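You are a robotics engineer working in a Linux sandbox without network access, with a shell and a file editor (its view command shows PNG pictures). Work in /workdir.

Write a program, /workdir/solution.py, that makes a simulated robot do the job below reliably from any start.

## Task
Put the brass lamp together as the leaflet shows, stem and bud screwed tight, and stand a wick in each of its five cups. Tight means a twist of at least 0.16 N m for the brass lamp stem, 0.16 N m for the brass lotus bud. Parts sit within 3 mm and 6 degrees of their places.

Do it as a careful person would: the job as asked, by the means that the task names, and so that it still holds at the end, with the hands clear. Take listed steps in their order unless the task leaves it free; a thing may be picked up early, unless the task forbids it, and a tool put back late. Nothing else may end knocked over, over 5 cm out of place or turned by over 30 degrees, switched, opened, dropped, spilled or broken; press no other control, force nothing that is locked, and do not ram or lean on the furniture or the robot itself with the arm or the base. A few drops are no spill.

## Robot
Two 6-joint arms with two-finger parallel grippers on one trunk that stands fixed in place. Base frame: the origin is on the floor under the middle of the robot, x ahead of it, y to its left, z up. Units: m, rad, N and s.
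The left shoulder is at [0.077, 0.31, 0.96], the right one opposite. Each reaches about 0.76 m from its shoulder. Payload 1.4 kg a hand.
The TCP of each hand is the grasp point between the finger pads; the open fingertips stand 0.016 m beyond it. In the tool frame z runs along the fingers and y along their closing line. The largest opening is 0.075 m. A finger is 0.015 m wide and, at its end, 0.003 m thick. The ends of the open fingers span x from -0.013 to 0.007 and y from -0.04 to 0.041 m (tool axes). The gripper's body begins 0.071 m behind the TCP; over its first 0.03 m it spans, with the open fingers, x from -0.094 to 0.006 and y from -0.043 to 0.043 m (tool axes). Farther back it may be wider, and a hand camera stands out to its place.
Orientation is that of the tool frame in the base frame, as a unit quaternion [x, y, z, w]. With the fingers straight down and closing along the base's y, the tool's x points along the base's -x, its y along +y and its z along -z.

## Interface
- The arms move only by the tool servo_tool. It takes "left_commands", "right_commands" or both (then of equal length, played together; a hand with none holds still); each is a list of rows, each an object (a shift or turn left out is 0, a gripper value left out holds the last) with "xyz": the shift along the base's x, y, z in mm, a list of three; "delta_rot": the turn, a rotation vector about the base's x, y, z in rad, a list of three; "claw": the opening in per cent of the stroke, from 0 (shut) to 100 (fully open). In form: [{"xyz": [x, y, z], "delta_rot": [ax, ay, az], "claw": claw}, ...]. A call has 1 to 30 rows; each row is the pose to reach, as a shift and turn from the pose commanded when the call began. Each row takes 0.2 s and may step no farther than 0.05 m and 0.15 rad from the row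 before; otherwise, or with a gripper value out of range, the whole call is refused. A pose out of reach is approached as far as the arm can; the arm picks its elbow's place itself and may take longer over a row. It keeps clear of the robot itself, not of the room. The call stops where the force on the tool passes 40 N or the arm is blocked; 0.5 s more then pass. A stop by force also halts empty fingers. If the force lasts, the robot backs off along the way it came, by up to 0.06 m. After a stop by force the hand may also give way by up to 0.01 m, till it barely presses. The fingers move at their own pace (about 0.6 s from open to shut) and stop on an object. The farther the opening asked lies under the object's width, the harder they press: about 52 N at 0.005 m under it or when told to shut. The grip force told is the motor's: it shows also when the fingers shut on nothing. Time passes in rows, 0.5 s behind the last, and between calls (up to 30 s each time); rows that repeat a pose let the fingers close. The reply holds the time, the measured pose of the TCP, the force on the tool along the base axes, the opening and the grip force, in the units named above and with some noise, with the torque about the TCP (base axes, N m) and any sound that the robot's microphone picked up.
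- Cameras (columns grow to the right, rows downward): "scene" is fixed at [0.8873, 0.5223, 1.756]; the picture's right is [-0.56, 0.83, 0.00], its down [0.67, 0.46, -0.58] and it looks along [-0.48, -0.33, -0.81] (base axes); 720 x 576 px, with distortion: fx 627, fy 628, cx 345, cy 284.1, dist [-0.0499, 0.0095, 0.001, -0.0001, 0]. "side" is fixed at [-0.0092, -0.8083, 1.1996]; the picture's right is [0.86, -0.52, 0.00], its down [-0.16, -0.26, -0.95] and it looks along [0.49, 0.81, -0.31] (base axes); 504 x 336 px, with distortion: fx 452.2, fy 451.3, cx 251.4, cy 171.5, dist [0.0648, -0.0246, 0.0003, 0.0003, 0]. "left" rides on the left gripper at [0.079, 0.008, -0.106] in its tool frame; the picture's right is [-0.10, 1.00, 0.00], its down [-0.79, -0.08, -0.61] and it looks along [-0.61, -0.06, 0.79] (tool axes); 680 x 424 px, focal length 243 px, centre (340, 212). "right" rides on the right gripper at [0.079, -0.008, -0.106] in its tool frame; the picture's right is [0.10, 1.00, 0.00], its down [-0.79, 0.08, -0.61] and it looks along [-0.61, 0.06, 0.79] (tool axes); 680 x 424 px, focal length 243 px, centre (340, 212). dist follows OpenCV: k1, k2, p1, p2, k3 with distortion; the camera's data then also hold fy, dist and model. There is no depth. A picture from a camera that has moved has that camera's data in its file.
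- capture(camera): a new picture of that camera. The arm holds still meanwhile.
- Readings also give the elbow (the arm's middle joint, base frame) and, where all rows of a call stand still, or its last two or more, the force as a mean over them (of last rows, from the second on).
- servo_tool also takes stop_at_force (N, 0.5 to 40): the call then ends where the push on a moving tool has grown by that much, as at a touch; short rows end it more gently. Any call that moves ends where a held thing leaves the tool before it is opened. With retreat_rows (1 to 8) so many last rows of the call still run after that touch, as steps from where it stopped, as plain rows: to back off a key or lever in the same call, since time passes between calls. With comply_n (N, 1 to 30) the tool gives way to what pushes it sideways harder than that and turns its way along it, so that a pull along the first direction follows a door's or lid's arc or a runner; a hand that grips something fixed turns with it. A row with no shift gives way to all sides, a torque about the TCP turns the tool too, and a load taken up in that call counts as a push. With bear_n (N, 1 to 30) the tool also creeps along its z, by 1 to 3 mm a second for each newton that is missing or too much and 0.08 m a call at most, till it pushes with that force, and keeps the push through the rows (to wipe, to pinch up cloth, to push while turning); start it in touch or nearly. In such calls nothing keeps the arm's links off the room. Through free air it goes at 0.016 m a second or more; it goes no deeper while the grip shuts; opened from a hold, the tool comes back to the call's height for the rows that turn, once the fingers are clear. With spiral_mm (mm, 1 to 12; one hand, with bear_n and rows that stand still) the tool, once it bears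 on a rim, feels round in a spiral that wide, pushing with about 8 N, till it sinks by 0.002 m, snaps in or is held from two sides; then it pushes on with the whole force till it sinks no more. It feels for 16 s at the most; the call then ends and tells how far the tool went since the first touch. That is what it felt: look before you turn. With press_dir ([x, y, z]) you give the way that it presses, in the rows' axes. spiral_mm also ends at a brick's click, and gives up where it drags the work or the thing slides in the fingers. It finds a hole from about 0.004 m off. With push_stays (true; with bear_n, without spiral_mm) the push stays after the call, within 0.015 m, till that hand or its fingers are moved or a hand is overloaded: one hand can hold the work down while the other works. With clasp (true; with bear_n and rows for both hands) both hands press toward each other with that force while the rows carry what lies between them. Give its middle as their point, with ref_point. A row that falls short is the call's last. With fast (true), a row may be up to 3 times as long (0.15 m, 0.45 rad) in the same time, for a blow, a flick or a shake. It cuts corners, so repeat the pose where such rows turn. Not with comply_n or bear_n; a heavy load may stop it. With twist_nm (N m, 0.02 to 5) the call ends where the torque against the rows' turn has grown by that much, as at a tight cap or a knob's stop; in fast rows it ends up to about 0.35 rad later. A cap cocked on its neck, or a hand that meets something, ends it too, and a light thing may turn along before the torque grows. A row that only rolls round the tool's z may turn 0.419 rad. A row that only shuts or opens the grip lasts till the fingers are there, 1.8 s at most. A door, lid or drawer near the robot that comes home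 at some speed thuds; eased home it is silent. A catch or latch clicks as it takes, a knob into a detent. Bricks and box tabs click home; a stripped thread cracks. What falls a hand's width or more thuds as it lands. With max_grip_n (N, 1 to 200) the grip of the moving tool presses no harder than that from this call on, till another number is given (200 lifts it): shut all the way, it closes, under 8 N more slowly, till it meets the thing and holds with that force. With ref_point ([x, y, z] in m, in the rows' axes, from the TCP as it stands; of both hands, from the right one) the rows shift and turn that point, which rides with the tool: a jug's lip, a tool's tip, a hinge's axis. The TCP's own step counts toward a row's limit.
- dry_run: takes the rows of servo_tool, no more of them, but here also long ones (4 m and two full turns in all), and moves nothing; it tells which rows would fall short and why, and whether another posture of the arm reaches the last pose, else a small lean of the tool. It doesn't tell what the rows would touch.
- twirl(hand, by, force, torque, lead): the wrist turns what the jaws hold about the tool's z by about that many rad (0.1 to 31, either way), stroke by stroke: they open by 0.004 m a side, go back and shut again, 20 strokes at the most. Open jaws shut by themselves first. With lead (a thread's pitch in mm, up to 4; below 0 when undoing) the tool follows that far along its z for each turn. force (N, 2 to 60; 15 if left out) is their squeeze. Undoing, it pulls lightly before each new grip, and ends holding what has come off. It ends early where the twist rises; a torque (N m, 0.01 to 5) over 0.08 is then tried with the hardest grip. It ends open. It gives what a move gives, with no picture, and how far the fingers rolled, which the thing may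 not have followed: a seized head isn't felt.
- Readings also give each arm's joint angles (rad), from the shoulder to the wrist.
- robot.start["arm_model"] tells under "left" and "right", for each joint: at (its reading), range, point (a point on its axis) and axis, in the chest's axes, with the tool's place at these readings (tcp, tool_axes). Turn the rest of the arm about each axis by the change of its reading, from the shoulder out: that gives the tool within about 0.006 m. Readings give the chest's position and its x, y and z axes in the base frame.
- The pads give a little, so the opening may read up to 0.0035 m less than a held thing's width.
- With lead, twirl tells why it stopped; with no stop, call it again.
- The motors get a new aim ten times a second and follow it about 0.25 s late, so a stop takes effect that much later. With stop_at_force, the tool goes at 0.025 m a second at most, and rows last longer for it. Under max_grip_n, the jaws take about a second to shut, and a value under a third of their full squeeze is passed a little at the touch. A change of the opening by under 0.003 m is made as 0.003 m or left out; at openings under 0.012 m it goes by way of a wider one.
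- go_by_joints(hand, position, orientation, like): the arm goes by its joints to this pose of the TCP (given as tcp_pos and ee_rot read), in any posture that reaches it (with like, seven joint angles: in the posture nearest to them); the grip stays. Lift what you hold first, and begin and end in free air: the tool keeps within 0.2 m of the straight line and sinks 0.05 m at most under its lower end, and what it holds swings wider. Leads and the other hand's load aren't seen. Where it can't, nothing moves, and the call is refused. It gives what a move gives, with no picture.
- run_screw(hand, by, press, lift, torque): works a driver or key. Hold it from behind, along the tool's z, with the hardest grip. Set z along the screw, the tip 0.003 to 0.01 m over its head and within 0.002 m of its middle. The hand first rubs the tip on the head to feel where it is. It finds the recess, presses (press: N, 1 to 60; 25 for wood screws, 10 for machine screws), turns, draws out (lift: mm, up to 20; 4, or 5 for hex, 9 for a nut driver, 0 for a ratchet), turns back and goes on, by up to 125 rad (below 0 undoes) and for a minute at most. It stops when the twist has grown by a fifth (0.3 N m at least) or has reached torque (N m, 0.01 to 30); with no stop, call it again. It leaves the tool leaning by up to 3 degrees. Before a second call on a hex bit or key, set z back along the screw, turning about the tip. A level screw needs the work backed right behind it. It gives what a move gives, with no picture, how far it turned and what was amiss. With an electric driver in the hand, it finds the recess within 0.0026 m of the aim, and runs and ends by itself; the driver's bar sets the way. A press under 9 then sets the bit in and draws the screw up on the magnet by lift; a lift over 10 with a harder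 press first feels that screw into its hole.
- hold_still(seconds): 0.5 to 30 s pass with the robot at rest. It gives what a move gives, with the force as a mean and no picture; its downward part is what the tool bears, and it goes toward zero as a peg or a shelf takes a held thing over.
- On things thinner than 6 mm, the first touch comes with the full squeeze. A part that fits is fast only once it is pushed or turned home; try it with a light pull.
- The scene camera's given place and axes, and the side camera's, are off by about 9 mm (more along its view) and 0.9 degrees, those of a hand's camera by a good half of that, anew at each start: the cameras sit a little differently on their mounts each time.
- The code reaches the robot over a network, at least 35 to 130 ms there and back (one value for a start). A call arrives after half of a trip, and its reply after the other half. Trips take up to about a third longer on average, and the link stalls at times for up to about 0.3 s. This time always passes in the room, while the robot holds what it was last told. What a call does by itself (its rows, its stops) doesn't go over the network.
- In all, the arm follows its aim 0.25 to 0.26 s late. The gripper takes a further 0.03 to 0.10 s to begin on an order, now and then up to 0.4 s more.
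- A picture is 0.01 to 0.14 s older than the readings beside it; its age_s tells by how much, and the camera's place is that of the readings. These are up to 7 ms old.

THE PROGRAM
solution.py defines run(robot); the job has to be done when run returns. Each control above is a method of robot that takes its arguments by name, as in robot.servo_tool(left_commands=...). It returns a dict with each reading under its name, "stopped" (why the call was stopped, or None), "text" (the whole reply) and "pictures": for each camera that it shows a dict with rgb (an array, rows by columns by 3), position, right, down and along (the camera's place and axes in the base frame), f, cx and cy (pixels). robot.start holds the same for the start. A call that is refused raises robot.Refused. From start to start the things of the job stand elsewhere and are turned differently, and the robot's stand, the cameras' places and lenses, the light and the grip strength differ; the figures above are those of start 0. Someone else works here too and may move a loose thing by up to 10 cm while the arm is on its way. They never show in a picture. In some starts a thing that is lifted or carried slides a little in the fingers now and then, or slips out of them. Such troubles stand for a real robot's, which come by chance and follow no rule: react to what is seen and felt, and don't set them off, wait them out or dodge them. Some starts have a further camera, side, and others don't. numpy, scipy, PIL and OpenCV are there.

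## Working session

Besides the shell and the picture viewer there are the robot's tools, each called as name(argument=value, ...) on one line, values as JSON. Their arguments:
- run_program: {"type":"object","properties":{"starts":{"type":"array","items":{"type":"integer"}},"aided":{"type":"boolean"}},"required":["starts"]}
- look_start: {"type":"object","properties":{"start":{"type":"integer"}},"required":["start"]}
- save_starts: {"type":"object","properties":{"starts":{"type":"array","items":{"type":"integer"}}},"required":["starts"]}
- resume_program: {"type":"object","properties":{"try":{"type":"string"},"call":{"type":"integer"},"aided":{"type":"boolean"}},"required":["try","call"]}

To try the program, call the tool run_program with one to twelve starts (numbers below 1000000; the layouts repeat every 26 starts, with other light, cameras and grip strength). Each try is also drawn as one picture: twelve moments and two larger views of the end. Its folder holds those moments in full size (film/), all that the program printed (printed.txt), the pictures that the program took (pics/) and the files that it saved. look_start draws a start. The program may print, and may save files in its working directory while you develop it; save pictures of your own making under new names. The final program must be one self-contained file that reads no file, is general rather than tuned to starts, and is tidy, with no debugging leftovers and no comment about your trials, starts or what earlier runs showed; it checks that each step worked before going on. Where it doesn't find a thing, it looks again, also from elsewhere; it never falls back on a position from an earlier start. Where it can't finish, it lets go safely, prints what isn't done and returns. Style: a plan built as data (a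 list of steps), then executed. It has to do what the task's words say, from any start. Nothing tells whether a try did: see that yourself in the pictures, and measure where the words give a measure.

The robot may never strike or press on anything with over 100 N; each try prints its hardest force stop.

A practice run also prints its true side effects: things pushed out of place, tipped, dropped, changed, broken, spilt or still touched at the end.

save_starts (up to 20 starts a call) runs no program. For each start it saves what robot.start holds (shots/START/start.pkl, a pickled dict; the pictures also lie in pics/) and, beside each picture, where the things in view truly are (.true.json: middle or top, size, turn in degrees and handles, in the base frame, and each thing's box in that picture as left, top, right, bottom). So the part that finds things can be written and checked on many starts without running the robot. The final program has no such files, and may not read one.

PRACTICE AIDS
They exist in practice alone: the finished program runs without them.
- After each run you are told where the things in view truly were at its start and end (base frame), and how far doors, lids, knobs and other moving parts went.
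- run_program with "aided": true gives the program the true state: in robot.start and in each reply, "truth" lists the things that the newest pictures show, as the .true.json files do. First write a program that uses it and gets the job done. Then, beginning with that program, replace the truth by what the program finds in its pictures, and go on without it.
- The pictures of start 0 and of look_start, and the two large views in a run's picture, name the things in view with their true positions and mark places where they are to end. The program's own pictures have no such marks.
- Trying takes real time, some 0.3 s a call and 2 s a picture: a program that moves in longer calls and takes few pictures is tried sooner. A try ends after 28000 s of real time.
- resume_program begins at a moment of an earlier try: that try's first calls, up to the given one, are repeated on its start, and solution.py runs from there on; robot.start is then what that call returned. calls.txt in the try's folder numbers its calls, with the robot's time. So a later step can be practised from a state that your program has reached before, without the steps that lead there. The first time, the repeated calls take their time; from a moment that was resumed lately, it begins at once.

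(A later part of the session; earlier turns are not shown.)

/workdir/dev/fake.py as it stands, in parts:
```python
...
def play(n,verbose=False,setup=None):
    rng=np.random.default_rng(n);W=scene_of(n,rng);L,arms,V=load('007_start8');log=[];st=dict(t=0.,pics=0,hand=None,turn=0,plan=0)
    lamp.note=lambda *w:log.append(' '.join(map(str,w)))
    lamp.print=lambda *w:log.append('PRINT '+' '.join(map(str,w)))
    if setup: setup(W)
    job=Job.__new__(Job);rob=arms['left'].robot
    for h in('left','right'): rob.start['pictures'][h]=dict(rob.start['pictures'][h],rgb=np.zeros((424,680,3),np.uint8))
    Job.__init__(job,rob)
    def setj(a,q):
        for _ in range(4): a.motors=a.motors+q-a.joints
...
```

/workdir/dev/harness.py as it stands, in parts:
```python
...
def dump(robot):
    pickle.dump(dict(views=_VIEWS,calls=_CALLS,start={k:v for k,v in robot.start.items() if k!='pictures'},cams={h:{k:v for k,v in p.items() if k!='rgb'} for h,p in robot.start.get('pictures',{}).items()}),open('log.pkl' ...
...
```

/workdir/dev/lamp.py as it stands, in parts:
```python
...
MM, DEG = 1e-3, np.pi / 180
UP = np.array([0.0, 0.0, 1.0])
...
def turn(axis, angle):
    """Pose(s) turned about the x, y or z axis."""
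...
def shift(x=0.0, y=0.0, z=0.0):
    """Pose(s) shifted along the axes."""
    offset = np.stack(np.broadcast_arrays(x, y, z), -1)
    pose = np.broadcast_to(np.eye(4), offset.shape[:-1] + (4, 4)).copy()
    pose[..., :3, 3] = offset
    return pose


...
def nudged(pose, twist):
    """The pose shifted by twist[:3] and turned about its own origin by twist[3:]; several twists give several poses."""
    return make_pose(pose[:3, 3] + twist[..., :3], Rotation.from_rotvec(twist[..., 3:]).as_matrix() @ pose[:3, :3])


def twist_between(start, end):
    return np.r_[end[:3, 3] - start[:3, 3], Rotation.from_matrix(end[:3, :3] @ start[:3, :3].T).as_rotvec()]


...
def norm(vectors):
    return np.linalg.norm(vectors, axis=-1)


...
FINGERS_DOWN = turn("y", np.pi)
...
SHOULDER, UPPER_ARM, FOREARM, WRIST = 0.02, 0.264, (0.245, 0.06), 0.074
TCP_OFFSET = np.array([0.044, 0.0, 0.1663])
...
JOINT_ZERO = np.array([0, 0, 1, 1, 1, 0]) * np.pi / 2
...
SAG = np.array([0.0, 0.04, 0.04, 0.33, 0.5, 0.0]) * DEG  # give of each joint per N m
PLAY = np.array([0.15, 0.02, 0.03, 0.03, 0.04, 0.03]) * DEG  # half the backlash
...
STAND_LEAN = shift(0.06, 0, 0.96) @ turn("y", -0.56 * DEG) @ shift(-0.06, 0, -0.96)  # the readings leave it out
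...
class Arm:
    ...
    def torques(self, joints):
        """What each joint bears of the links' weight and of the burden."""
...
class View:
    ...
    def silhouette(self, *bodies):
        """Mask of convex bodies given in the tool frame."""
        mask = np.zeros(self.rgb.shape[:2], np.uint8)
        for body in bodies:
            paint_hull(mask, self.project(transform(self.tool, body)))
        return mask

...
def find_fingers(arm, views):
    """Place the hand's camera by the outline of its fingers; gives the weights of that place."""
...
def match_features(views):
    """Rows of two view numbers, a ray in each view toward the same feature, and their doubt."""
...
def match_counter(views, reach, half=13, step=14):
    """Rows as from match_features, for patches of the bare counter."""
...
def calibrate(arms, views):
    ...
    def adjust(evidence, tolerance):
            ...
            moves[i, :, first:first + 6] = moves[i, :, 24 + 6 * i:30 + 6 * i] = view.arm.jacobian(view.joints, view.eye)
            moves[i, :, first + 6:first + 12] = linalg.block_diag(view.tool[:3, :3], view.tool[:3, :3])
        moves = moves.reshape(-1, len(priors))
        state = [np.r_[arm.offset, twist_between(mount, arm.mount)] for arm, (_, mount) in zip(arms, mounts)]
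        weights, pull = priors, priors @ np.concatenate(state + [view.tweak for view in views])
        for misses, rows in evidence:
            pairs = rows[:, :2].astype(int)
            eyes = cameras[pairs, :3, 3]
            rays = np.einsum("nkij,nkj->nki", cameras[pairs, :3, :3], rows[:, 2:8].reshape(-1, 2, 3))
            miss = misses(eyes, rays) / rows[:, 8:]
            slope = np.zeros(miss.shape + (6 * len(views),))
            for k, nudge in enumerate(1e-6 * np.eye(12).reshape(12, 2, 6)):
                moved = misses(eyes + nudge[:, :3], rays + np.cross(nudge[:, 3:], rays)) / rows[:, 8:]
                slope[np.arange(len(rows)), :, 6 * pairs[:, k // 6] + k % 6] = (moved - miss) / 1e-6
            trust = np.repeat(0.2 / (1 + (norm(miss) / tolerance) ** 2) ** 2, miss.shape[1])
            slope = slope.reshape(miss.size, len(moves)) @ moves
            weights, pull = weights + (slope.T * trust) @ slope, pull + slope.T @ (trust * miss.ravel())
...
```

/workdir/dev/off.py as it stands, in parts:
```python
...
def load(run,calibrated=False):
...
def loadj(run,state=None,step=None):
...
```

```bash
cd /workdir/dev && export OMP_NUM_THREADS=1 OPENBLAS_NUM_THREADS=1 && cat > ba0.py <<'E'
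# cache evidence (features over all views, counter patches over survey views) and motor states for each run
from off import *
from multiprocessing import Pool
def do(s):
    L,job,V=loadj('019_start%d'%s,step=1)
    for v in V:
        if v.held: v.clear=v.clear*(1-cv2.dilate(v.silhouette(v.held.skin),np.ones((9,9))))
    V=V[:17]+V[17:][::max(1,len(V[17:])//45)]
    F=match_features(V)
    C=match_counter(V[:17],3)
    out=dict(F=F,C=C,views=[dict(id=v.id,hand=v.arm.name,reading=v.reading,held=v.held and(v.held.shape.weight,v.held.middle),motors=(np.delete(L['calls'][v.call-1][2][v.arm.name+'_joint angles'],2)-JOINT_ZERO)*v.arm.signs) for v in V],
      arms={a.name:dict(offset=a.offset,mount=a.mount) for a in job.arms},home={h:(np.delete(L['start'][h+'_joint angles'],2)-JOINT_ZERO)*a.signs for a in job.arms for h in[a.name]})
    L,arms,V=load('019_start%d'%s)
    for h,a in arms.items(): out['arms'][h]['w']=find_fingers(a,[v for v in V[:17] if v.arm is a]);out['arms'][h]['m0']=a.mount
    pickle.dump(out,open('/tmp/ba_%d.pkl'%s,'wb'));return s,len(out['views']),len(F),len(C)
if __name__=='__main__':
    for o in Pool(2).imap(do,(0,1,2,3,4,6,7,9,12,20)): print(o,flush=True)
E
time python3 ba0.py; python3 - <<'E'
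import pickle
for s in (0,9):
    L=pickle.load(open('../runs/019_start%d/log.pkl'%s,'rb'));print(L['start']['arm_model']['right']);print({k:v for k,v in L['start'].items() if 'chest' in k or 'tcp' in k})
E
```

```text
{'at': [-0.63687, 0.08133, 0.0, 1.764, 1.29102, 1.57551, -0.6339], 'range': [[-2.58309, 3.01942], [-1.53589, 2.05949], [0.0, 0.0], [0.03491, 3.05433], [-1.53589, 1.53589], [0.03491, 3.10669], [-2.05949, 2.05949]], 'point': [[0.06, -0.3, -0.0409], [0.0761, -0.3119, 0.0], [0.0761, -0.3119, 0.0], [0.0933, -0.3246, 0.2631], [0.296, -0.4746, 0.2545], [0.3281, -0.4983, 0.1807], [0.2964, -0.475, 0.1452]], 'axis': [[0.0, 0.0, 1.0], [0.5947, 0.804, 0.0], [0.0, 0.0, 0.0], [0.5947, 0.804, 0.0], [0.5947, 0.804, 0.0], [-0.8039, 0.5947, -0.0053], [0.0014, -0.0069, -1.0]], 'slides': [False, False, False, False, False, False, False], 'tcp': [0.2526, -0.4758, 0.0141], 'tool_axes': [[-1.0, 0.0029, -0.0015], [0.0029, 1.0, -0.0069], [0.0014, -0.0069, -1.0]]}
{'left_tcp_pos': [0.2733, 0.4467, 0.9741], 'right_tcp_pos': [0.2526, -0.476, 0.974], 'chest position': [-0.0, 0.0, 0.96], 'chest axes': [[1.0, -0.0002, 0.0], [0.0002, 1.0, 0.0], [0.0, 0.0, 1.0]]}
{'at': [-0.81437, 0.05376, 0.0, 1.66051, 1.42105, 1.57865, -0.81193], 'range': [[-2.58309, 3.01942], [-1.53589, 2.05949], [0.0, 0.0], [0.03491, 3.05433], [-1.53589, 1.53589], [0.03491, 3.10669], [-2.05949, 2.05949]], 'point': [[0.06, -0.3, -0.0409], [0.0737, -0.3145, 0.0], [0.0737, -0.3145, 0.0], [0.0835, -0.3248, 0.2636], [0.2558, -0.5074, 0.288], [0.2832, -0.5365, 0.2142], [0.2561, -0.5081, 0.1787]], 'axis': [[0.0, 0.0, 1.0], [0.7273, 0.6864, 0.0], [0.0, 0.0, 0.0], [0.7273, 0.6864, 0.0], [0.7273, 0.6864, 0.0], [-0.6864, 0.7272, -0.0063], [-0.0014, -0.01, -1.0]], 'slides': [False, False, False, False, False, False, False], 'tcp':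 [0.2119, -0.5093, 0.0477], 'tool_axes': [[-1.0, 0.0025, 0.0014], [0.0025, 0.9999, -0.01], [-0.0014, -0.01, -1.0]]}
{'left_tcp_pos': [0.266, 0.0591, 0.9764], 'right_tcp_pos': [0.2117, -0.5092, 1.0077], 'chest position': [-0.0001, -0.0001, 0.96], 'chest axes': [[1.0, -0.0002, 0.0], [0.0002, 1.0, 0.0], [0.0, 0.0, 1.0]]}multiprocessing.pool.RemoteTraceback: 
"""
Traceback (most recent call last):
  File "/workdir/dev/ba0.py", line 11, in do
    out=dict(F=F,C=C,views=[dict(id=v.id,hand=v.arm.name,reading=v.reading,held=v.held and(v.held.shape.weight,v.held.middle),motors=(np.delete(L['calls'][v.call-1][2][v.arm.name+'_joint angles'],2)-JOINT_ZERO)*v.arm.signs) for v in V],
                                                                                                                                                ~~~~~~~~~~~~~~~~~~~~~~~^^^^^^^^^^^^^^^^^^^^^^^^^^^^
KeyError: 'left_joint angles'
"""

The above exception was the direct cause of the following exception:

Traceback (most recent call last):
  File "/workdir/dev/ba0.py", line 17, in <module>
    for o in Pool(2).imap(do,(0,1,2,3,4,6,7,9,12,20)): print(o,flush=True)
             ~~~~~~~~~~~~^^^^^^^^^^^^^^^^^^^^^^^^^^^^
KeyError: 'left_joint angles'

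real	0m43.484s
user	1m21.592s
sys	0m4.157s
```

```bash
cd /workdir/dev && export OMP_NUM_THREADS=1 OPENBLAS_NUM_THREADS=1 && sed -i "s/L\['calls'\]\[v.call-1\]\[2\]\[v.arm.name+'_joint angles'\]/L['calls'][v.call-2][2][v.arm.name+'_joint angles']/" ba0.py && python3 -c "
import pickle
L=pickle.load(open('../runs/019_start0/log.pkl','rb'));c=L['views'][3]['call'];print(L['calls'][c-1][0],L['calls'][c-1][2].keys())" && time python3 ba0.py
```

```text
capture dict_keys(['stopped', 'text', 'taken', 'truth'])
(0, 71, 116904, 1364)
(1, 68, 24383, 1680)
(2, 78, 39291, 1837)
(3, 74, 36915, 1504)
(4, 65, 26697, 1917)
(6, 66, 92933, 1977)
(7, 75, 56848, 1694)
(9, 76, 69605, 1393)
(12, 84, 183170, 1723)
(20, 78, 28660, 1518)
real	3m41.574s
user	6m55.371s
sys	0m7.171s
```

```bash
cd /workdir/dev && export OMP_NUM_THREADS=1 OPENBLAS_NUM_THREADS=1 && cat > ba1.py <<'E'
from off import *
import scipy.sparse as sp
L0,ARMS,_=load('007_start8')
NAMES=dict(off=slice(0,6),mount=slice(6,12),bt=slice(12,15),br=slice(15,18),sag=slice(18,24),link=slice(24,33),gain=slice(33,39),play=slice(39,45));NP=45
def cam(h,v,m0,p,tw):
    a=v['reading']+p[0:6]+tw+p[18:24]*v['tau']+p[33:39]*v['motors']+p[39:45]*v['play'];k=p[24:33]
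    T=shift(*p[12:15])@STAND_LEAN@nudged(shift(*ARMS[h].base),np.r_[0,0,0,p[15:18]])@turn('z',a[0])@shift(SHOULDER+k[0],k[1])@turn('y',a[1])@shift(z=UPPER_ARM+k[2])@turn('y',a[2])@shift(FOREARM[0]+k[3],0,FOREARM[1])@turn('y',a[3])@shift(0,k[7],-WRIST+k[4])@turn('x',a[4])@shift(k[8])@FINGERS_DOWN@turn('z',a[5])@shift(*(TCP_OFFSET+(k[5],0,k[6])))
    return T@nudged(m0,p[6:12])
def prep(s):
    D=pickle.load(open('/tmp/ba_%d.pkl'%s,'rb'));rng=np.random.default_rng(0);F=D['F'];F=F[rng.permutation(len(F))];key=(F[:,0]*100+F[:,1]).astype(int);o=np.argsort(key,kind='stable');F,key=F[o],key[o]
    rank=np.arange(len(F))-np.searchsorted(key,key);cnt=np.bincount(key)[key];D['F']=F[(rank<25)&(cnt>=8)]
    for v in D['views']:
        a=ARMS[v['hand']];a.burden=np.r_[-UP*(v['held'][0] if v['held'] else 0),0,0,0];a.burden_point=v['held'][1] if v['held'] else np.zeros(3);v['tau']=a.torques(v['motors']);v['play']=np.clip((v['reading']-v['motors']-SAG*v['tau'])/PLAY,-1,1)*(np.arange(6)==0)
    return D
def solve(D,sig,use=None,tws=.05,P0=None,tols=(12,8,5,3,2.5,2.5)):
    V=D['views'];n=len(V);H=('left','right');use=np.arange(n) if use is None else np.array(use)
    P=np.zeros((2,NP)) if P0 is None else P0.copy();TW=np.zeros((n,6));pr=[]
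    for k,h in enumerate(H):
        if P0 is None: P[k,:6]=D['arms'][h]['offset'];P[k,6:12]=twist_between(D['arms'][h]['m0'],D['arms'][h]['mount'])
        s=np.full(NP,1e-7)
        for nm,x in sig.items(): s[NAMES[nm]]=x
        W=np.diag(s**-2.);W[6:12,6:12]=D['arms'][h]['w'];pr.append(W)
    PR=linalg.block_diag(*pr,np.eye(6*n)/(tws*DEG)**2);N=len(PR)
    ev=[(f,r[np.isin(r[:,0],use)&np.isin(r[:,1],use)]) for f,r in((feature_misses,D['F']),(counter_misses,D['C']))]
    free=np.flatnonzero(np.diag(pr[0])<1e13)
    def cams(): return np.array([cam(v['hand'],v,D['arms'][v['hand']]['m0'],P[H.index(v['hand'])],TW[i]) for i,v in enumerate(V)])
    for it,tol in enumerate(tols):
        C=cams()
        if it in(0,2):
            M=np.zeros((n,6,N))
            for i in use:
                v=V[i];k=H.index(v['hand']);m0=D['arms'][v['hand']]['m0']
                for j in free:
                    d=cam(v['hand'],v,m0,P[k]+1e-6*np.eye(NP)[j],TW[i]);R=d[:3,:3]@C[i,:3,:3].T;M[i,:,k*NP+j]=np.r_[d[:3,3]-C[i,:3,3],R[2,1],R[0,2],R[1,0]]/1e-6
                M[i,:,2*NP+6*i:2*NP+6*i+6]=M[i,:,k*NP:k*NP+6]
            M=M.reshape(-1,N)
        x=np.r_[P.ravel(),TW.ravel()];A=np.zeros((6*n,6*n));b=np.zeros(6*n);cost=0
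        for f,rows in ev:
            pairs=rows[:,:2].astype(int);eyes=C[pairs,:3,3];rays=np.einsum('nkij,nkj->nki',C[pairs,:3,:3],rows[:,2:8].reshape(-1,2,3));miss=f(eyes,rays)/rows[:,8:]
            S=np.stack([(f(eyes+u[:,:3],rays+np.cross(u[:,3:],rays))/rows[:,8:]-miss)/1e-6 for u in 1e-6*np.eye(12).reshape(12,2,6)],-1)
            cols=np.broadcast_to((6*pairs[:,:,None]+np.arange(6)).reshape(-1,1,12),S.shape);J=sp.csr_matrix((S.ravel(),cols.ravel(),np.arange(miss.size+1)*12),(miss.size,6*n))
            u=(norm(miss)/tol)**2;t=np.repeat(.2/(1+u)**2,miss.shape[1]);A+=(J.T@J.multiply(t[:,None])).toarray();b+=J.T@(t*miss.ravel());cost+=.2*tol**2*(u/(1+u)).sum()
        Wt=PR+M.T@A@M;x0=x;x=x-np.linalg.solve(Wt,PR@x+M.T@b);P=x[:2*NP].reshape(2,NP);TW=x[2*NP:].reshape(n,6)
    return dict(P=P,TW=TW,cost=cost,prior=x0[2*NP:]@PR[2*NP:,2*NP:]@x0[2*NP:],C=cams(),cov=np.linalg.inv(Wt)[:2*NP,:2*NP],W=Wt)
S=(0,1,2,3,4,6,7,9,12,20)
OFF=np.array([.4,.4,.4,2.5,2.5,2.5])*DEG
def one(s):
    D=prep(s);o=''
    for nm,sig in(('A',dict(off=2*DEG)),('B',dict(off=OFF,bt=.012)),('C',dict(off=OFF,bt=.012,br=(.01,.01,1e-7))),('D',dict(off=OFF,bt=.012,br=(.01,.01,1e-7),sag=np.array([1e-5,.05,.05,.4,.8,1e-5])*DEG,play=.1*DEG)),('E',dict(off=OFF,bt=.012,br=(.01,.01,1e-7),sag=np.array([1e-5,.05,.05,.4,.8,1e-5])*DEG,play=.1*DEG,link=.004,gain=.01))):
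        r=solve(D,sig);pickle.dump(r,open(f'/tmp/ba_{s}_{nm}.pkl','wb'));o+='  %s %.0f (tw %.0f)'%(nm,r['cost']+r['prior'],r['prior'])
    return '%d n=%d '%(s,len(D['views']))+o
if __name__=='__main__':
    from multiprocessing import Pool
    for o in Pool(2).imap(one,S): print(o,flush=True)
E
time python3 ba1.py
```

```text
0 n=71   A 4569 (tw 153)  B 4560 (tw 149)  C 4531 (tw 131)  D 4501 (tw 109)  E 4471 (tw 95)
1 n=68   A 4376 (tw 300)  B 4374 (tw 299)  C 4316 (tw 274)  D 4254 (tw 230)  E 4198 (tw 203)
2 n=78   A 5981 (tw 260)  B 5914 (tw 225)  C 5894 (tw 215)  D 5870 (tw 195)  E 5831 (tw 173)
3 n=74   A 5474 (tw 296)  B 5337 (tw 240)  C 5294 (tw 213)  D 5274 (tw 197)  E 5220 (tw 165)
4 n=65   A 2449 (tw 179)  B 2416 (tw 172)  C 2360 (tw 142)  D 2344 (tw 126)  E 2304 (tw 109)
6 n=66   A 3229 (tw 172)  B 3201 (tw 168)  C 3156 (tw 147)  D 3138 (tw 134)  E 3095 (tw 116)
7 n=75   A 3707 (tw 207)  B 3680 (tw 201)  C 3647 (tw 190)  D 3620 (tw 171)  E 3572 (tw 144)
9 n=76   A 7739 (tw 669)  B 7496 (tw 525)  C 7444 (tw 501)  D 7390 (tw 469)  E 7259 (tw 439)
12 n=84   A 7832 (tw 330)  B 7630 (tw 258)  C 7610 (tw 251)  D 7531 (tw 186)  E 7432 (tw 163)
20 n=78   A 4151 (tw 227)  B 4087 (tw 208)  C 4050 (tw 197)  D 4006 (tw 160)  E 3963 (tw 141)
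real	0m27.004s
user	0m52.333s
sys	0m0.441s
```

```bash
cd /workdir && ls dev dev/src && wc -l dev/src/*.py && cat dev/src/00_head.py dev/src/10_arm.py
```

```text
dev:
axial.py
ba.py
ba0.py
ba1.py
ba2.py
ba3.py
ba_004_start15.pkl
ba_004_start4.pkl
base.py
build.py
cal0.py
cal1.py
cal2.py
cal_006_start12.pkl
cal_006_start4.pkl
cal_006_start6.pkl
cal_007_start0.pkl
cal_007_start1.pkl
cal_007_start12.pkl
cal_007_start14.pkl
cal_007_start17.pkl
cal_007_start2.pkl
cal_007_start25.pkl
cal_007_start3.pkl
cal_007_start5.pkl
cal_007_start7.pkl
cal_007_start8.pkl
cal_007_start9.pkl
det.py
det14.pkl
det_006_start4.pkl
det_006_start6.pkl
det_007_start0.pkl
det_007_start1.pkl
det_007_start12.pkl
det_007_start14.pkl
det_007_start17.pkl
det_007_start2.pkl
det_007_start25.pkl
det_007_start3.pkl
det_007_start5.pkl
det_007_start7.pkl
det_007_start8.pkl
det_007_start9.pkl
dry.py
fake.py
fing.py
fing2.py
fing_data.pkl
fing_fit.pkl
fit.py
fit2.py
fric.py
fric2.pkl
fric2.py
fric3.pkl
fric3.py
fric4.py
fric5.py
fric6.py
fric7.py
glob2.py
glob3.py
glob4.py
glob5.py
glob_fit.py
harness.py
kfit.py
kin.py
lamp.py
lamp_old.py
mk8.py
mont.py
obs_004_start15.pkl
obs_004_start4.pkl
off.py
pba_004_start15.pkl
pba_004_start4.pkl
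pl.py
prof.py
prof_bud.pkl
prof_dish.pkl
prof_foot.pkl
prof_ring.pkl
prof_stem.pkl
prof_wick.pkl
s8.pkl
src
src_bak1
src_bak2
src_bak3
t1.py
t10.py
t11.py
t12.py
t2.py
t3.py
t4.py
t5.py
t6.py
t7.py
t8.py
t9.py
vs_truth.py
x_c2.py
x_close.py
x_f1.py
x_f2.py
x_job.py
x_m1.py
x_m2.py
x_m3.py
x_m4.py
x_peck.py
x_peck2.py
x_peck3.py
x_probe.py
x_survey.py
xlib.py

dev/src:
00_head.py
10_arm.py
20_view.py
30_calibration.py
40_shapes.py
50_scene.py
60_planning.py
65_paths.py
70_job.py
  107 dev/src/00_head.py
  215 dev/src/10_arm.py
  137 dev/src/20_view.py
  159 dev/src/30_calibration.py
  200 dev/src/40_shapes.py
  202 dev/src/50_scene.py
  168 dev/src/60_planning.py
   81 dev/src/65_paths.py
  487 dev/src/70_job.py
 1756 total
"""Assemble the five-wick brass lamp: foot, dish, stem, ring, bud and five wicks.

The arms' readings are some millimetres and degrees off, so each hand first calibrates
itself against the counter with its own camera.  Parts are then found by fitting their
outlines in pictures, looked at again before each grip and in the hand before each
placing, and every step is checked.  Poses are 4x4 matrices in the base frame; units are
m, rad and N.
"""
from contextlib import suppress
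from copy import copy
from dataclasses import dataclass
from functools import cache, cached_property
from itertools import combinations

import cv2
import numpy as np
from scipy import linalg, ndimage
from scipy.sparse.csgraph import shortest_path
from scipy.spatial.transform import Rotation

MM, DEG = 1e-3, np.pi / 180
UP = np.array([0.0, 0.0, 1.0])
TABLE, MAT, BOARD = 0.750, 0.756, 0.764  # heights of the counter, the mat and the parts board


class Trouble(Exception):
    """Something did not work out; the step may be tried afresh."""


def note(*words):
    """Hook for tracing."""


# ---------------------------------------------------------------- geometry

def turn(axis, angle):
    """Pose(s) turned about the x, y or z axis."""
    angle = np.asarray(angle, float)
    i, j = {"x": (1, 2), "y": (2, 0), "z": (0, 1)}[axis]
    pose = np.broadcast_to(np.eye(4), angle.shape + (4, 4)).copy()
    pose[..., i, i] = pose[..., j, j] = np.cos(angle)
    pose[..., j, i], pose[..., i, j] = np.sin(angle), -np.sin(angle)
    return pose


def shift(x=0.0, y=0.0, z=0.0):
    """Pose(s) shifted along the axes."""
    offset = np.stack(np.broadcast_arrays(x, y, z), -1)
    pose = np.broadcast_to(np.eye(4), offset.shape[:-1] + (4, 4)).copy()
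    pose[..., :3, 3] = offset
    return pose


def make_pose(position, rotation):
    pose = shift(*np.transpose(position))
    pose[..., :3, :3] = rotation
    return pose


def inverse(pose):
    return np.linalg.inv(pose)


def transform(pose, points):
    return points @ np.swapaxes(pose[..., :3, :3], -1, -2) + (pose[..., None, :3, 3] if pose.ndim > 2 else pose[:3, 3])


def nudged(pose, twist):
    """The pose shifted by twist[:3] and turned about its own origin by twist[3:]; several twists give several poses."""
    return make_pose(pose[:3, 3] + twist[..., :3], Rotation.from_rotvec(twist[..., 3:]).as_matrix() @ pose[:3, :3])


def twist_between(start, end):
    return np.r_[end[:3, 3] - start[:3, 3], Rotation.from_matrix(end[:3, :3] @ start[:3, :3].T).as_rotvec()]


def straight(start, end, step=25 * MM, turn_step=0.1):
    """Poses along the straight line from start (left out) to end."""
    twist = twist_between(start, end)
    count = int(max(norm(twist[:3]) / step, norm(twist[3:]) / turn_step)) + 1
    return nudged(start, np.linspace(0, twist, count + 1)[1:])


def norm(vectors):
    return np.linalg.norm(vectors, axis=-1)


def unit(vectors):
    return vectors / np.maximum(norm(vectors), 1e-12)[..., None]


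def grid(low, high, step):
    return np.stack(np.meshgrid(*(np.arange(a, b + 1e-6, step) for a, b in zip(low, high)), indexing="ij"), -1)


def along(position, axis):
    """A pose at this position whose z runs along the axis."""
    axis = unit(np.asarray(axis, float))
    return shift(*position) @ turn("z", np.arctan2(axis[1], axis[0])) @ turn("y", np.arccos(np.clip(axis[2], -1, 1)))


FINGERS_DOWN = turn("y", np.pi)


def tool_pose(x, y, z, yaw=0.0, pitch=0.0, roll=0.0):
    """Fingers down, leaning by pitch toward the heading yaw, rolled about their own line."""
    return shift(x, y, z) @ turn("z", yaw) @ turn("y", -np.asarray(pitch)) @ FINGERS_DOWN @ turn("z", roll)


# ---------------------------------------------------------------- arms

SHOULDER, UPPER_ARM, FOREARM, WRIST = 0.02, 0.264, (0.245, 0.06), 0.074
TCP_OFFSET = np.array([0.044, 0.0, 0.1663])
ELBOW_BEND = np.arctan2(*FOREARM)
JOINT_ZERO = np.array([0, 0, 1, 1, 1, 0]) * np.pi / 2
JOINT_AXES = [2, 1, 1, 1, 0, 2]
LINK_MASSES = np.array([0.0, 1.2, 1.0, 0.45, 0.4, 0.7])
SAG = np.array([0.0, 0.04, 0.04, 0.33, 0.5, 0.0]) * DEG  # give of each joint per N m
PLAY = np.array([0.15, 0.02, 0.03, 0.03, 0.04, 0.03]) * DEG  # half the backlash
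FRICTION = np.array([(4.9, 3.3, 3.5, 4.8, 5.8, 6.5), (0, 1.05, 1.0, 4.0, 9.0, 0)]) * 1e-3  # lag behind the aim, and more per N m
DROOP = np.array([0.0, 1.8, 2.7, -0.9, 0.0, 0.0]) * 1e-3  # where a joint would rest beside its aim without friction
STIFFNESS = np.array([80.0, 80.0, 80.0, 10.0, 10.0, 10.0])  # N m / rad
STAND_LEAN = shift(0.06, 0, 0.96) @ turn("y", -0.56 * DEG) @ shift(-0.06, 0, -0.96)  # the readings leave it out
MAX_OPENING = 0.075


class Arm:
    """One arm: its kinematics, its calibration, and moves given in true poses."""

    def __init__(self, robot, name):
        self.robot, self.name = robot, name
        self.side = 1 if name == "left" else -1
        self.base = np.array([0.06, 0.3 * self.side, 0.96])
        self.signs = np.array([-self.side, 1, 1, 1, self.side, -self.side])
        model = robot.start["arm_model"][name]
        limits = (np.delete(model["range"], 2, 0) - JOINT_ZERO[:, None]) * self.signs[:, None]
        self.low, self.high = limits.min(1), limits.max(1)
        self.low[2] = 0.15 - ELBOW_BEND
        self.offset, self.play, self.motors = np.zeros(6), np.zeros(6), None
        self.burden, self.burden_point = np.zeros(6), np.zeros(3)  # the wrench on the hand, and where in the tool frame
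        self.held = None  # the part in the hand, with its pose in the tool frame
        self.take_reading(robot.start)
        self.aim, self.moves_since_stop = self.motors.copy(), 50
        camera = self.picture = robot.start["pictures"][name]
        axes = Rotation.from_matrix(np.array([camera["right"], camera["down"], camera["along"]]).T)
        self.mount = inverse(self.as_read(self.motors)) @ make_pose(camera["position"], axes.as_matrix())

    def frames(self, joints):
        """The frames of the six links and of the tool."""
        a = np.moveaxis(joints, -1, 0)
        links = [STAND_LEAN @ shift(*self.base) @ turn("z", a[0]), shift(SHOULDER) @ turn("y", a[1]),
                 shift(z=UPPER_ARM) @ turn("y", a[2]), shift(FOREARM[0], 0, FOREARM[1]) @ turn("y", a[3]),
                 shift(z=-WRIST) @ turn("x", a[4]), FINGERS_DOWN @ turn("z", a[5]), shift(*TCP_OFFSET)]
        for i in range(1, 7):
            links[i] = links[i - 1] @ links[i]
        return links

    def forward(self, joints):
        return self.frames(joints)[-1]

    def as_read(self, motors):
        return inverse(STAND_LEAN) @ self.forward(motors)

    def backward(self, poses):
        """Joint angles for tool poses, and how far they stay inside their limits (below 0: out of reach)."""
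        poses = inverse(STAND_LEAN) @ poses
        wrist = poses[..., :3, 3] - poses[..., :3, :3] @ TCP_OFFSET - self.base
        heading = np.arctan2(wrist[..., 1], wrist[..., 0])
        rest = turn("z", -heading) @ poses
        pitch = np.arctan2(-rest[..., 0, 2], -rest[..., 2, 2])
        out = norm(wrist[..., :2]) - SHOULDER + WRIST * np.sin(pitch)
        rise = wrist[..., 2] + WRIST * np.cos(pitch)
        forearm = np.hypot(*FOREARM)
        cosine = (out ** 2 + rise ** 2 - UPPER_ARM ** 2 - forearm ** 2) / (2 * UPPER_ARM * forearm)
        bend = np.arccos(np.clip(cosine, -1, 1))
        shoulder = np.arctan2(out, rise) - np.arctan2(forearm * np.sin(bend), UPPER_ARM + forearm * np.cos(bend))
        elbow = bend - ELBOW_BEND
        joints = np.stack([heading, shoulder, elbow, pitch - shoulder - elbow,
                           np.arcsin(np.clip(rest[..., 1, 2], -1, 1)),
                           np.arctan2(rest[..., 1, 0], rest[..., 1, 1])], -1)
        slack = np.minimum(joints - self.offset - self.low, self.high - joints + self.offset).min(-1)
        return joints, slack

    def jacobian(self, joints, point=None):
        """Shift of a point on the hand (the TCP if none is given) and turn of the hand, per joint."""
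        frames = self.frames(joints)
        point = frames[-1][:3, 3] if point is None else point
        axes = np.array([frame[:3, k] for frame, k in zip(frames, JOINT_AXES)])
        pivots = np.array([frame[:3, 3] for frame in frames[:6]])
        return np.vstack([np.cross(axes, point - pivots).T, axes.T])

    def torques(self, joints):
        """What each joint bears of the links' weight and of the burden."""
        frames = self.frames(joints)
        pivots = np.array([frame[:3, 3] for frame in frames[:6]])
        centres = [pivots[0], pivots[1:3].mean(0), pivots[2:4].mean(0), pivots[4], pivots[4] + 0.035 * frames[5][:3, 2],
                   transform(frames[6], np.array([-0.04, 0, -0.09]))]
        weights = -9.8 * LINK_MASSES[:, None] * UP
        return self.strain(joints) + [np.cross(centres[j:] - pivots[j], weights[j:]).sum(0) @ frames[j][:3, JOINT_AXES[j]] for j in range(6)]

    def give(self, joints):
        """How far beside its aim each motor would come to rest, and by how much friction makes it stop short of that."""
        return self.strain(joints) / STIFFNESS + DROOP, FRICTION[0] + FRICTION[1] * abs(self.torques(joints))

    def strain(self, joints):
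        """The torques that the burden puts on the joints."""
        return self.burden @ self.jacobian(joints, transform(self.forward(joints), self.burden_point))

    def take_reading(self, reply):
        motors = (np.delete(reply[self.name + "_joint angles"], 2) - JOINT_ZERO) * self.signs
        slope = self.jacobian(motors)[:3]
        miss = reply[self.name + "_tcp_pos"] - self.as_read(motors)[:3, 3]
        motors += slope.T @ np.linalg.solve(slope @ slope.T + 0.01 * np.eye(3), miss)
        if self.motors is not None:
            self.pass_through(motors)
        self.motors = motors
        self.width = reply[self.name + "_grip_width"]
        self.force = np.array(reply[self.name + "_ft_force"])
        self.moment = np.array(reply[self.name + "_moment"])

    def pass_through(self, motors):
        """Follow the backlash while the motors go to these angles."""
        self.play = np.clip(self.play - (motors - self.motors), -PLAY, PLAY)
        self.motors = motors

    @property
    def joints(self):
        return self.motors + self.offset + SAG * self.torques(self.motors) + self.play

    @property
    def pose(self):
        return self.forward(self.joints)

    def send(self, aims, opening=None, **options):
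        """Play joint aims as servo rows, in as many calls as it takes."""
        aims, claw = list(aims), {} if opening is None else {"claw": float(np.clip(100 * opening / MAX_OPENING, 0, 100))}
        while aims:
            start, batch, twists = self.as_read(self.aim), [self.aim], [np.zeros(6)]
            while aims and len(batch) <= 30 and norm(twists[-1][3:]) < 2:
                twist = twist_between(start, self.as_read(aims[0]))
                if (norm((twist - twists[-1]).reshape(2, 3)) > (0.048, 0.145)).any():
                    aims.insert(0, (batch[-1] + aims[0]) / 2)
                else:
                    batch.append(aims.pop(0))
                    twists.append(twist)
            rows = [{"xyz": (twist[:3] / MM).tolist(), "delta_rot": twist[3:].tolist(), **claw} for twist in twists[1:]]
            try:
                reply = self.robot.servo_tool(**{self.name + "_commands": rows}, **options)
            except self.robot.Refused as refusal:
                raise Trouble(f"a move was refused: {refusal}") from refusal
            stop = reply["stopped"] or next((text for key, text in reply.items() if "out of reach" in key), None)
            for aim in [] if stop else batch[1:-1]:
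                beside, lag = self.give(aim)
                self.pass_through(np.clip(self.motors, aim + beside - lag, aim + beside + lag))
            self.aim = batch[-1]
            self.take_reading(reply)
            if stop:
                self.aim, self.moves_since_stop = self.motors.copy(), 0
                raise Trouble(f"the arm was stopped: {stop}")

    def trim(self, way):
        """A stop leaves the commanded pose a little unsure; learn it from where a free move has ended."""
        self.moves_since_stop += 1
        beside, lag = self.give(self.motors)
        surplus = self.motors - self.aim - beside + np.sign(way) * lag
        self.aim = self.aim + (abs(way) > 0.05) * np.clip(surplus, -0.02, 0.02) / self.moves_since_stop

    def aims_for(self, path):
        """Motor aims that take the links through these true joint angles in spite of friction and play."""
        aims, before = [], self.joints
        for joints in path:
            way, motors = np.clip((joints - before) / 0.7e-3, -1, 1), joints - self.offset
            beside, lag = self.give(motors)
            aims.append(motors - SAG * self.torques(motors) - beside + way * (lag + PLAY) - (1 - abs(way)) * self.play)
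            before = joints
        return aims

    def run(self, path, opening=None):
        """Move through these true joint angles."""
        aims = self.aims_for(path)
        self.send(aims + aims[-1:], opening)

    def follow(self, poses):
        path, slack = self.backward(np.asarray(poses))
        if slack.min() < -0.02:
            raise Trouble("a pose is out of reach")
        self.run(path)

    def withdraw(self, goal):
        """Go straight toward the goal, as far as the joints allow."""
        path, slack = self.backward(straight(self.pose, goal, 7 * MM))
        within = np.minimum.accumulate(slack) > min(slack[0], 0.02) - 0.01
        self.run(path[within])

    def approach(self, goal, back, tolerance=1.0 * MM):
        """Come straight onto the goal from this far back, again if need be; gives the pose that had to be asked for."""
        asked = goal
        for _ in range(3):
            start = shift(*back) @ asked
            self.follow([*straight(self.pose, start, 10 * MM), *straight(start, asked, 4 * MM)])
            miss = twist_between(self.pose, goal)
            note("approach", (miss * 1e3).round(1))
            if norm(miss[:3]) > 9 * MM:
                raise Trouble("the hand is blocked")
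            asked, back = nudged(asked, miss), unit(back) * min(norm(back), 20 * MM)
            if norm(miss[:3]) < tolerance:
                break
        return asked

    def grip(self, opening, force=200):
        self.send([self.aim], opening, max_grip_n=force)

    def bear(self, weight, opening=None):
        """Brace the arm, where it is, for this downward force on the hand; then open the hand, if asked."""
        self.burden = np.r_[-weight * UP, 0, 0, 0]
        self.send([self.motors - self.give(self.motors)[0]])
        if opening:
            self.grip(opening)

    def look(self):
        self.picture = self.robot.capture(camera=self.name)["pictures"][self.name]
        return View(self, self.picture)
```

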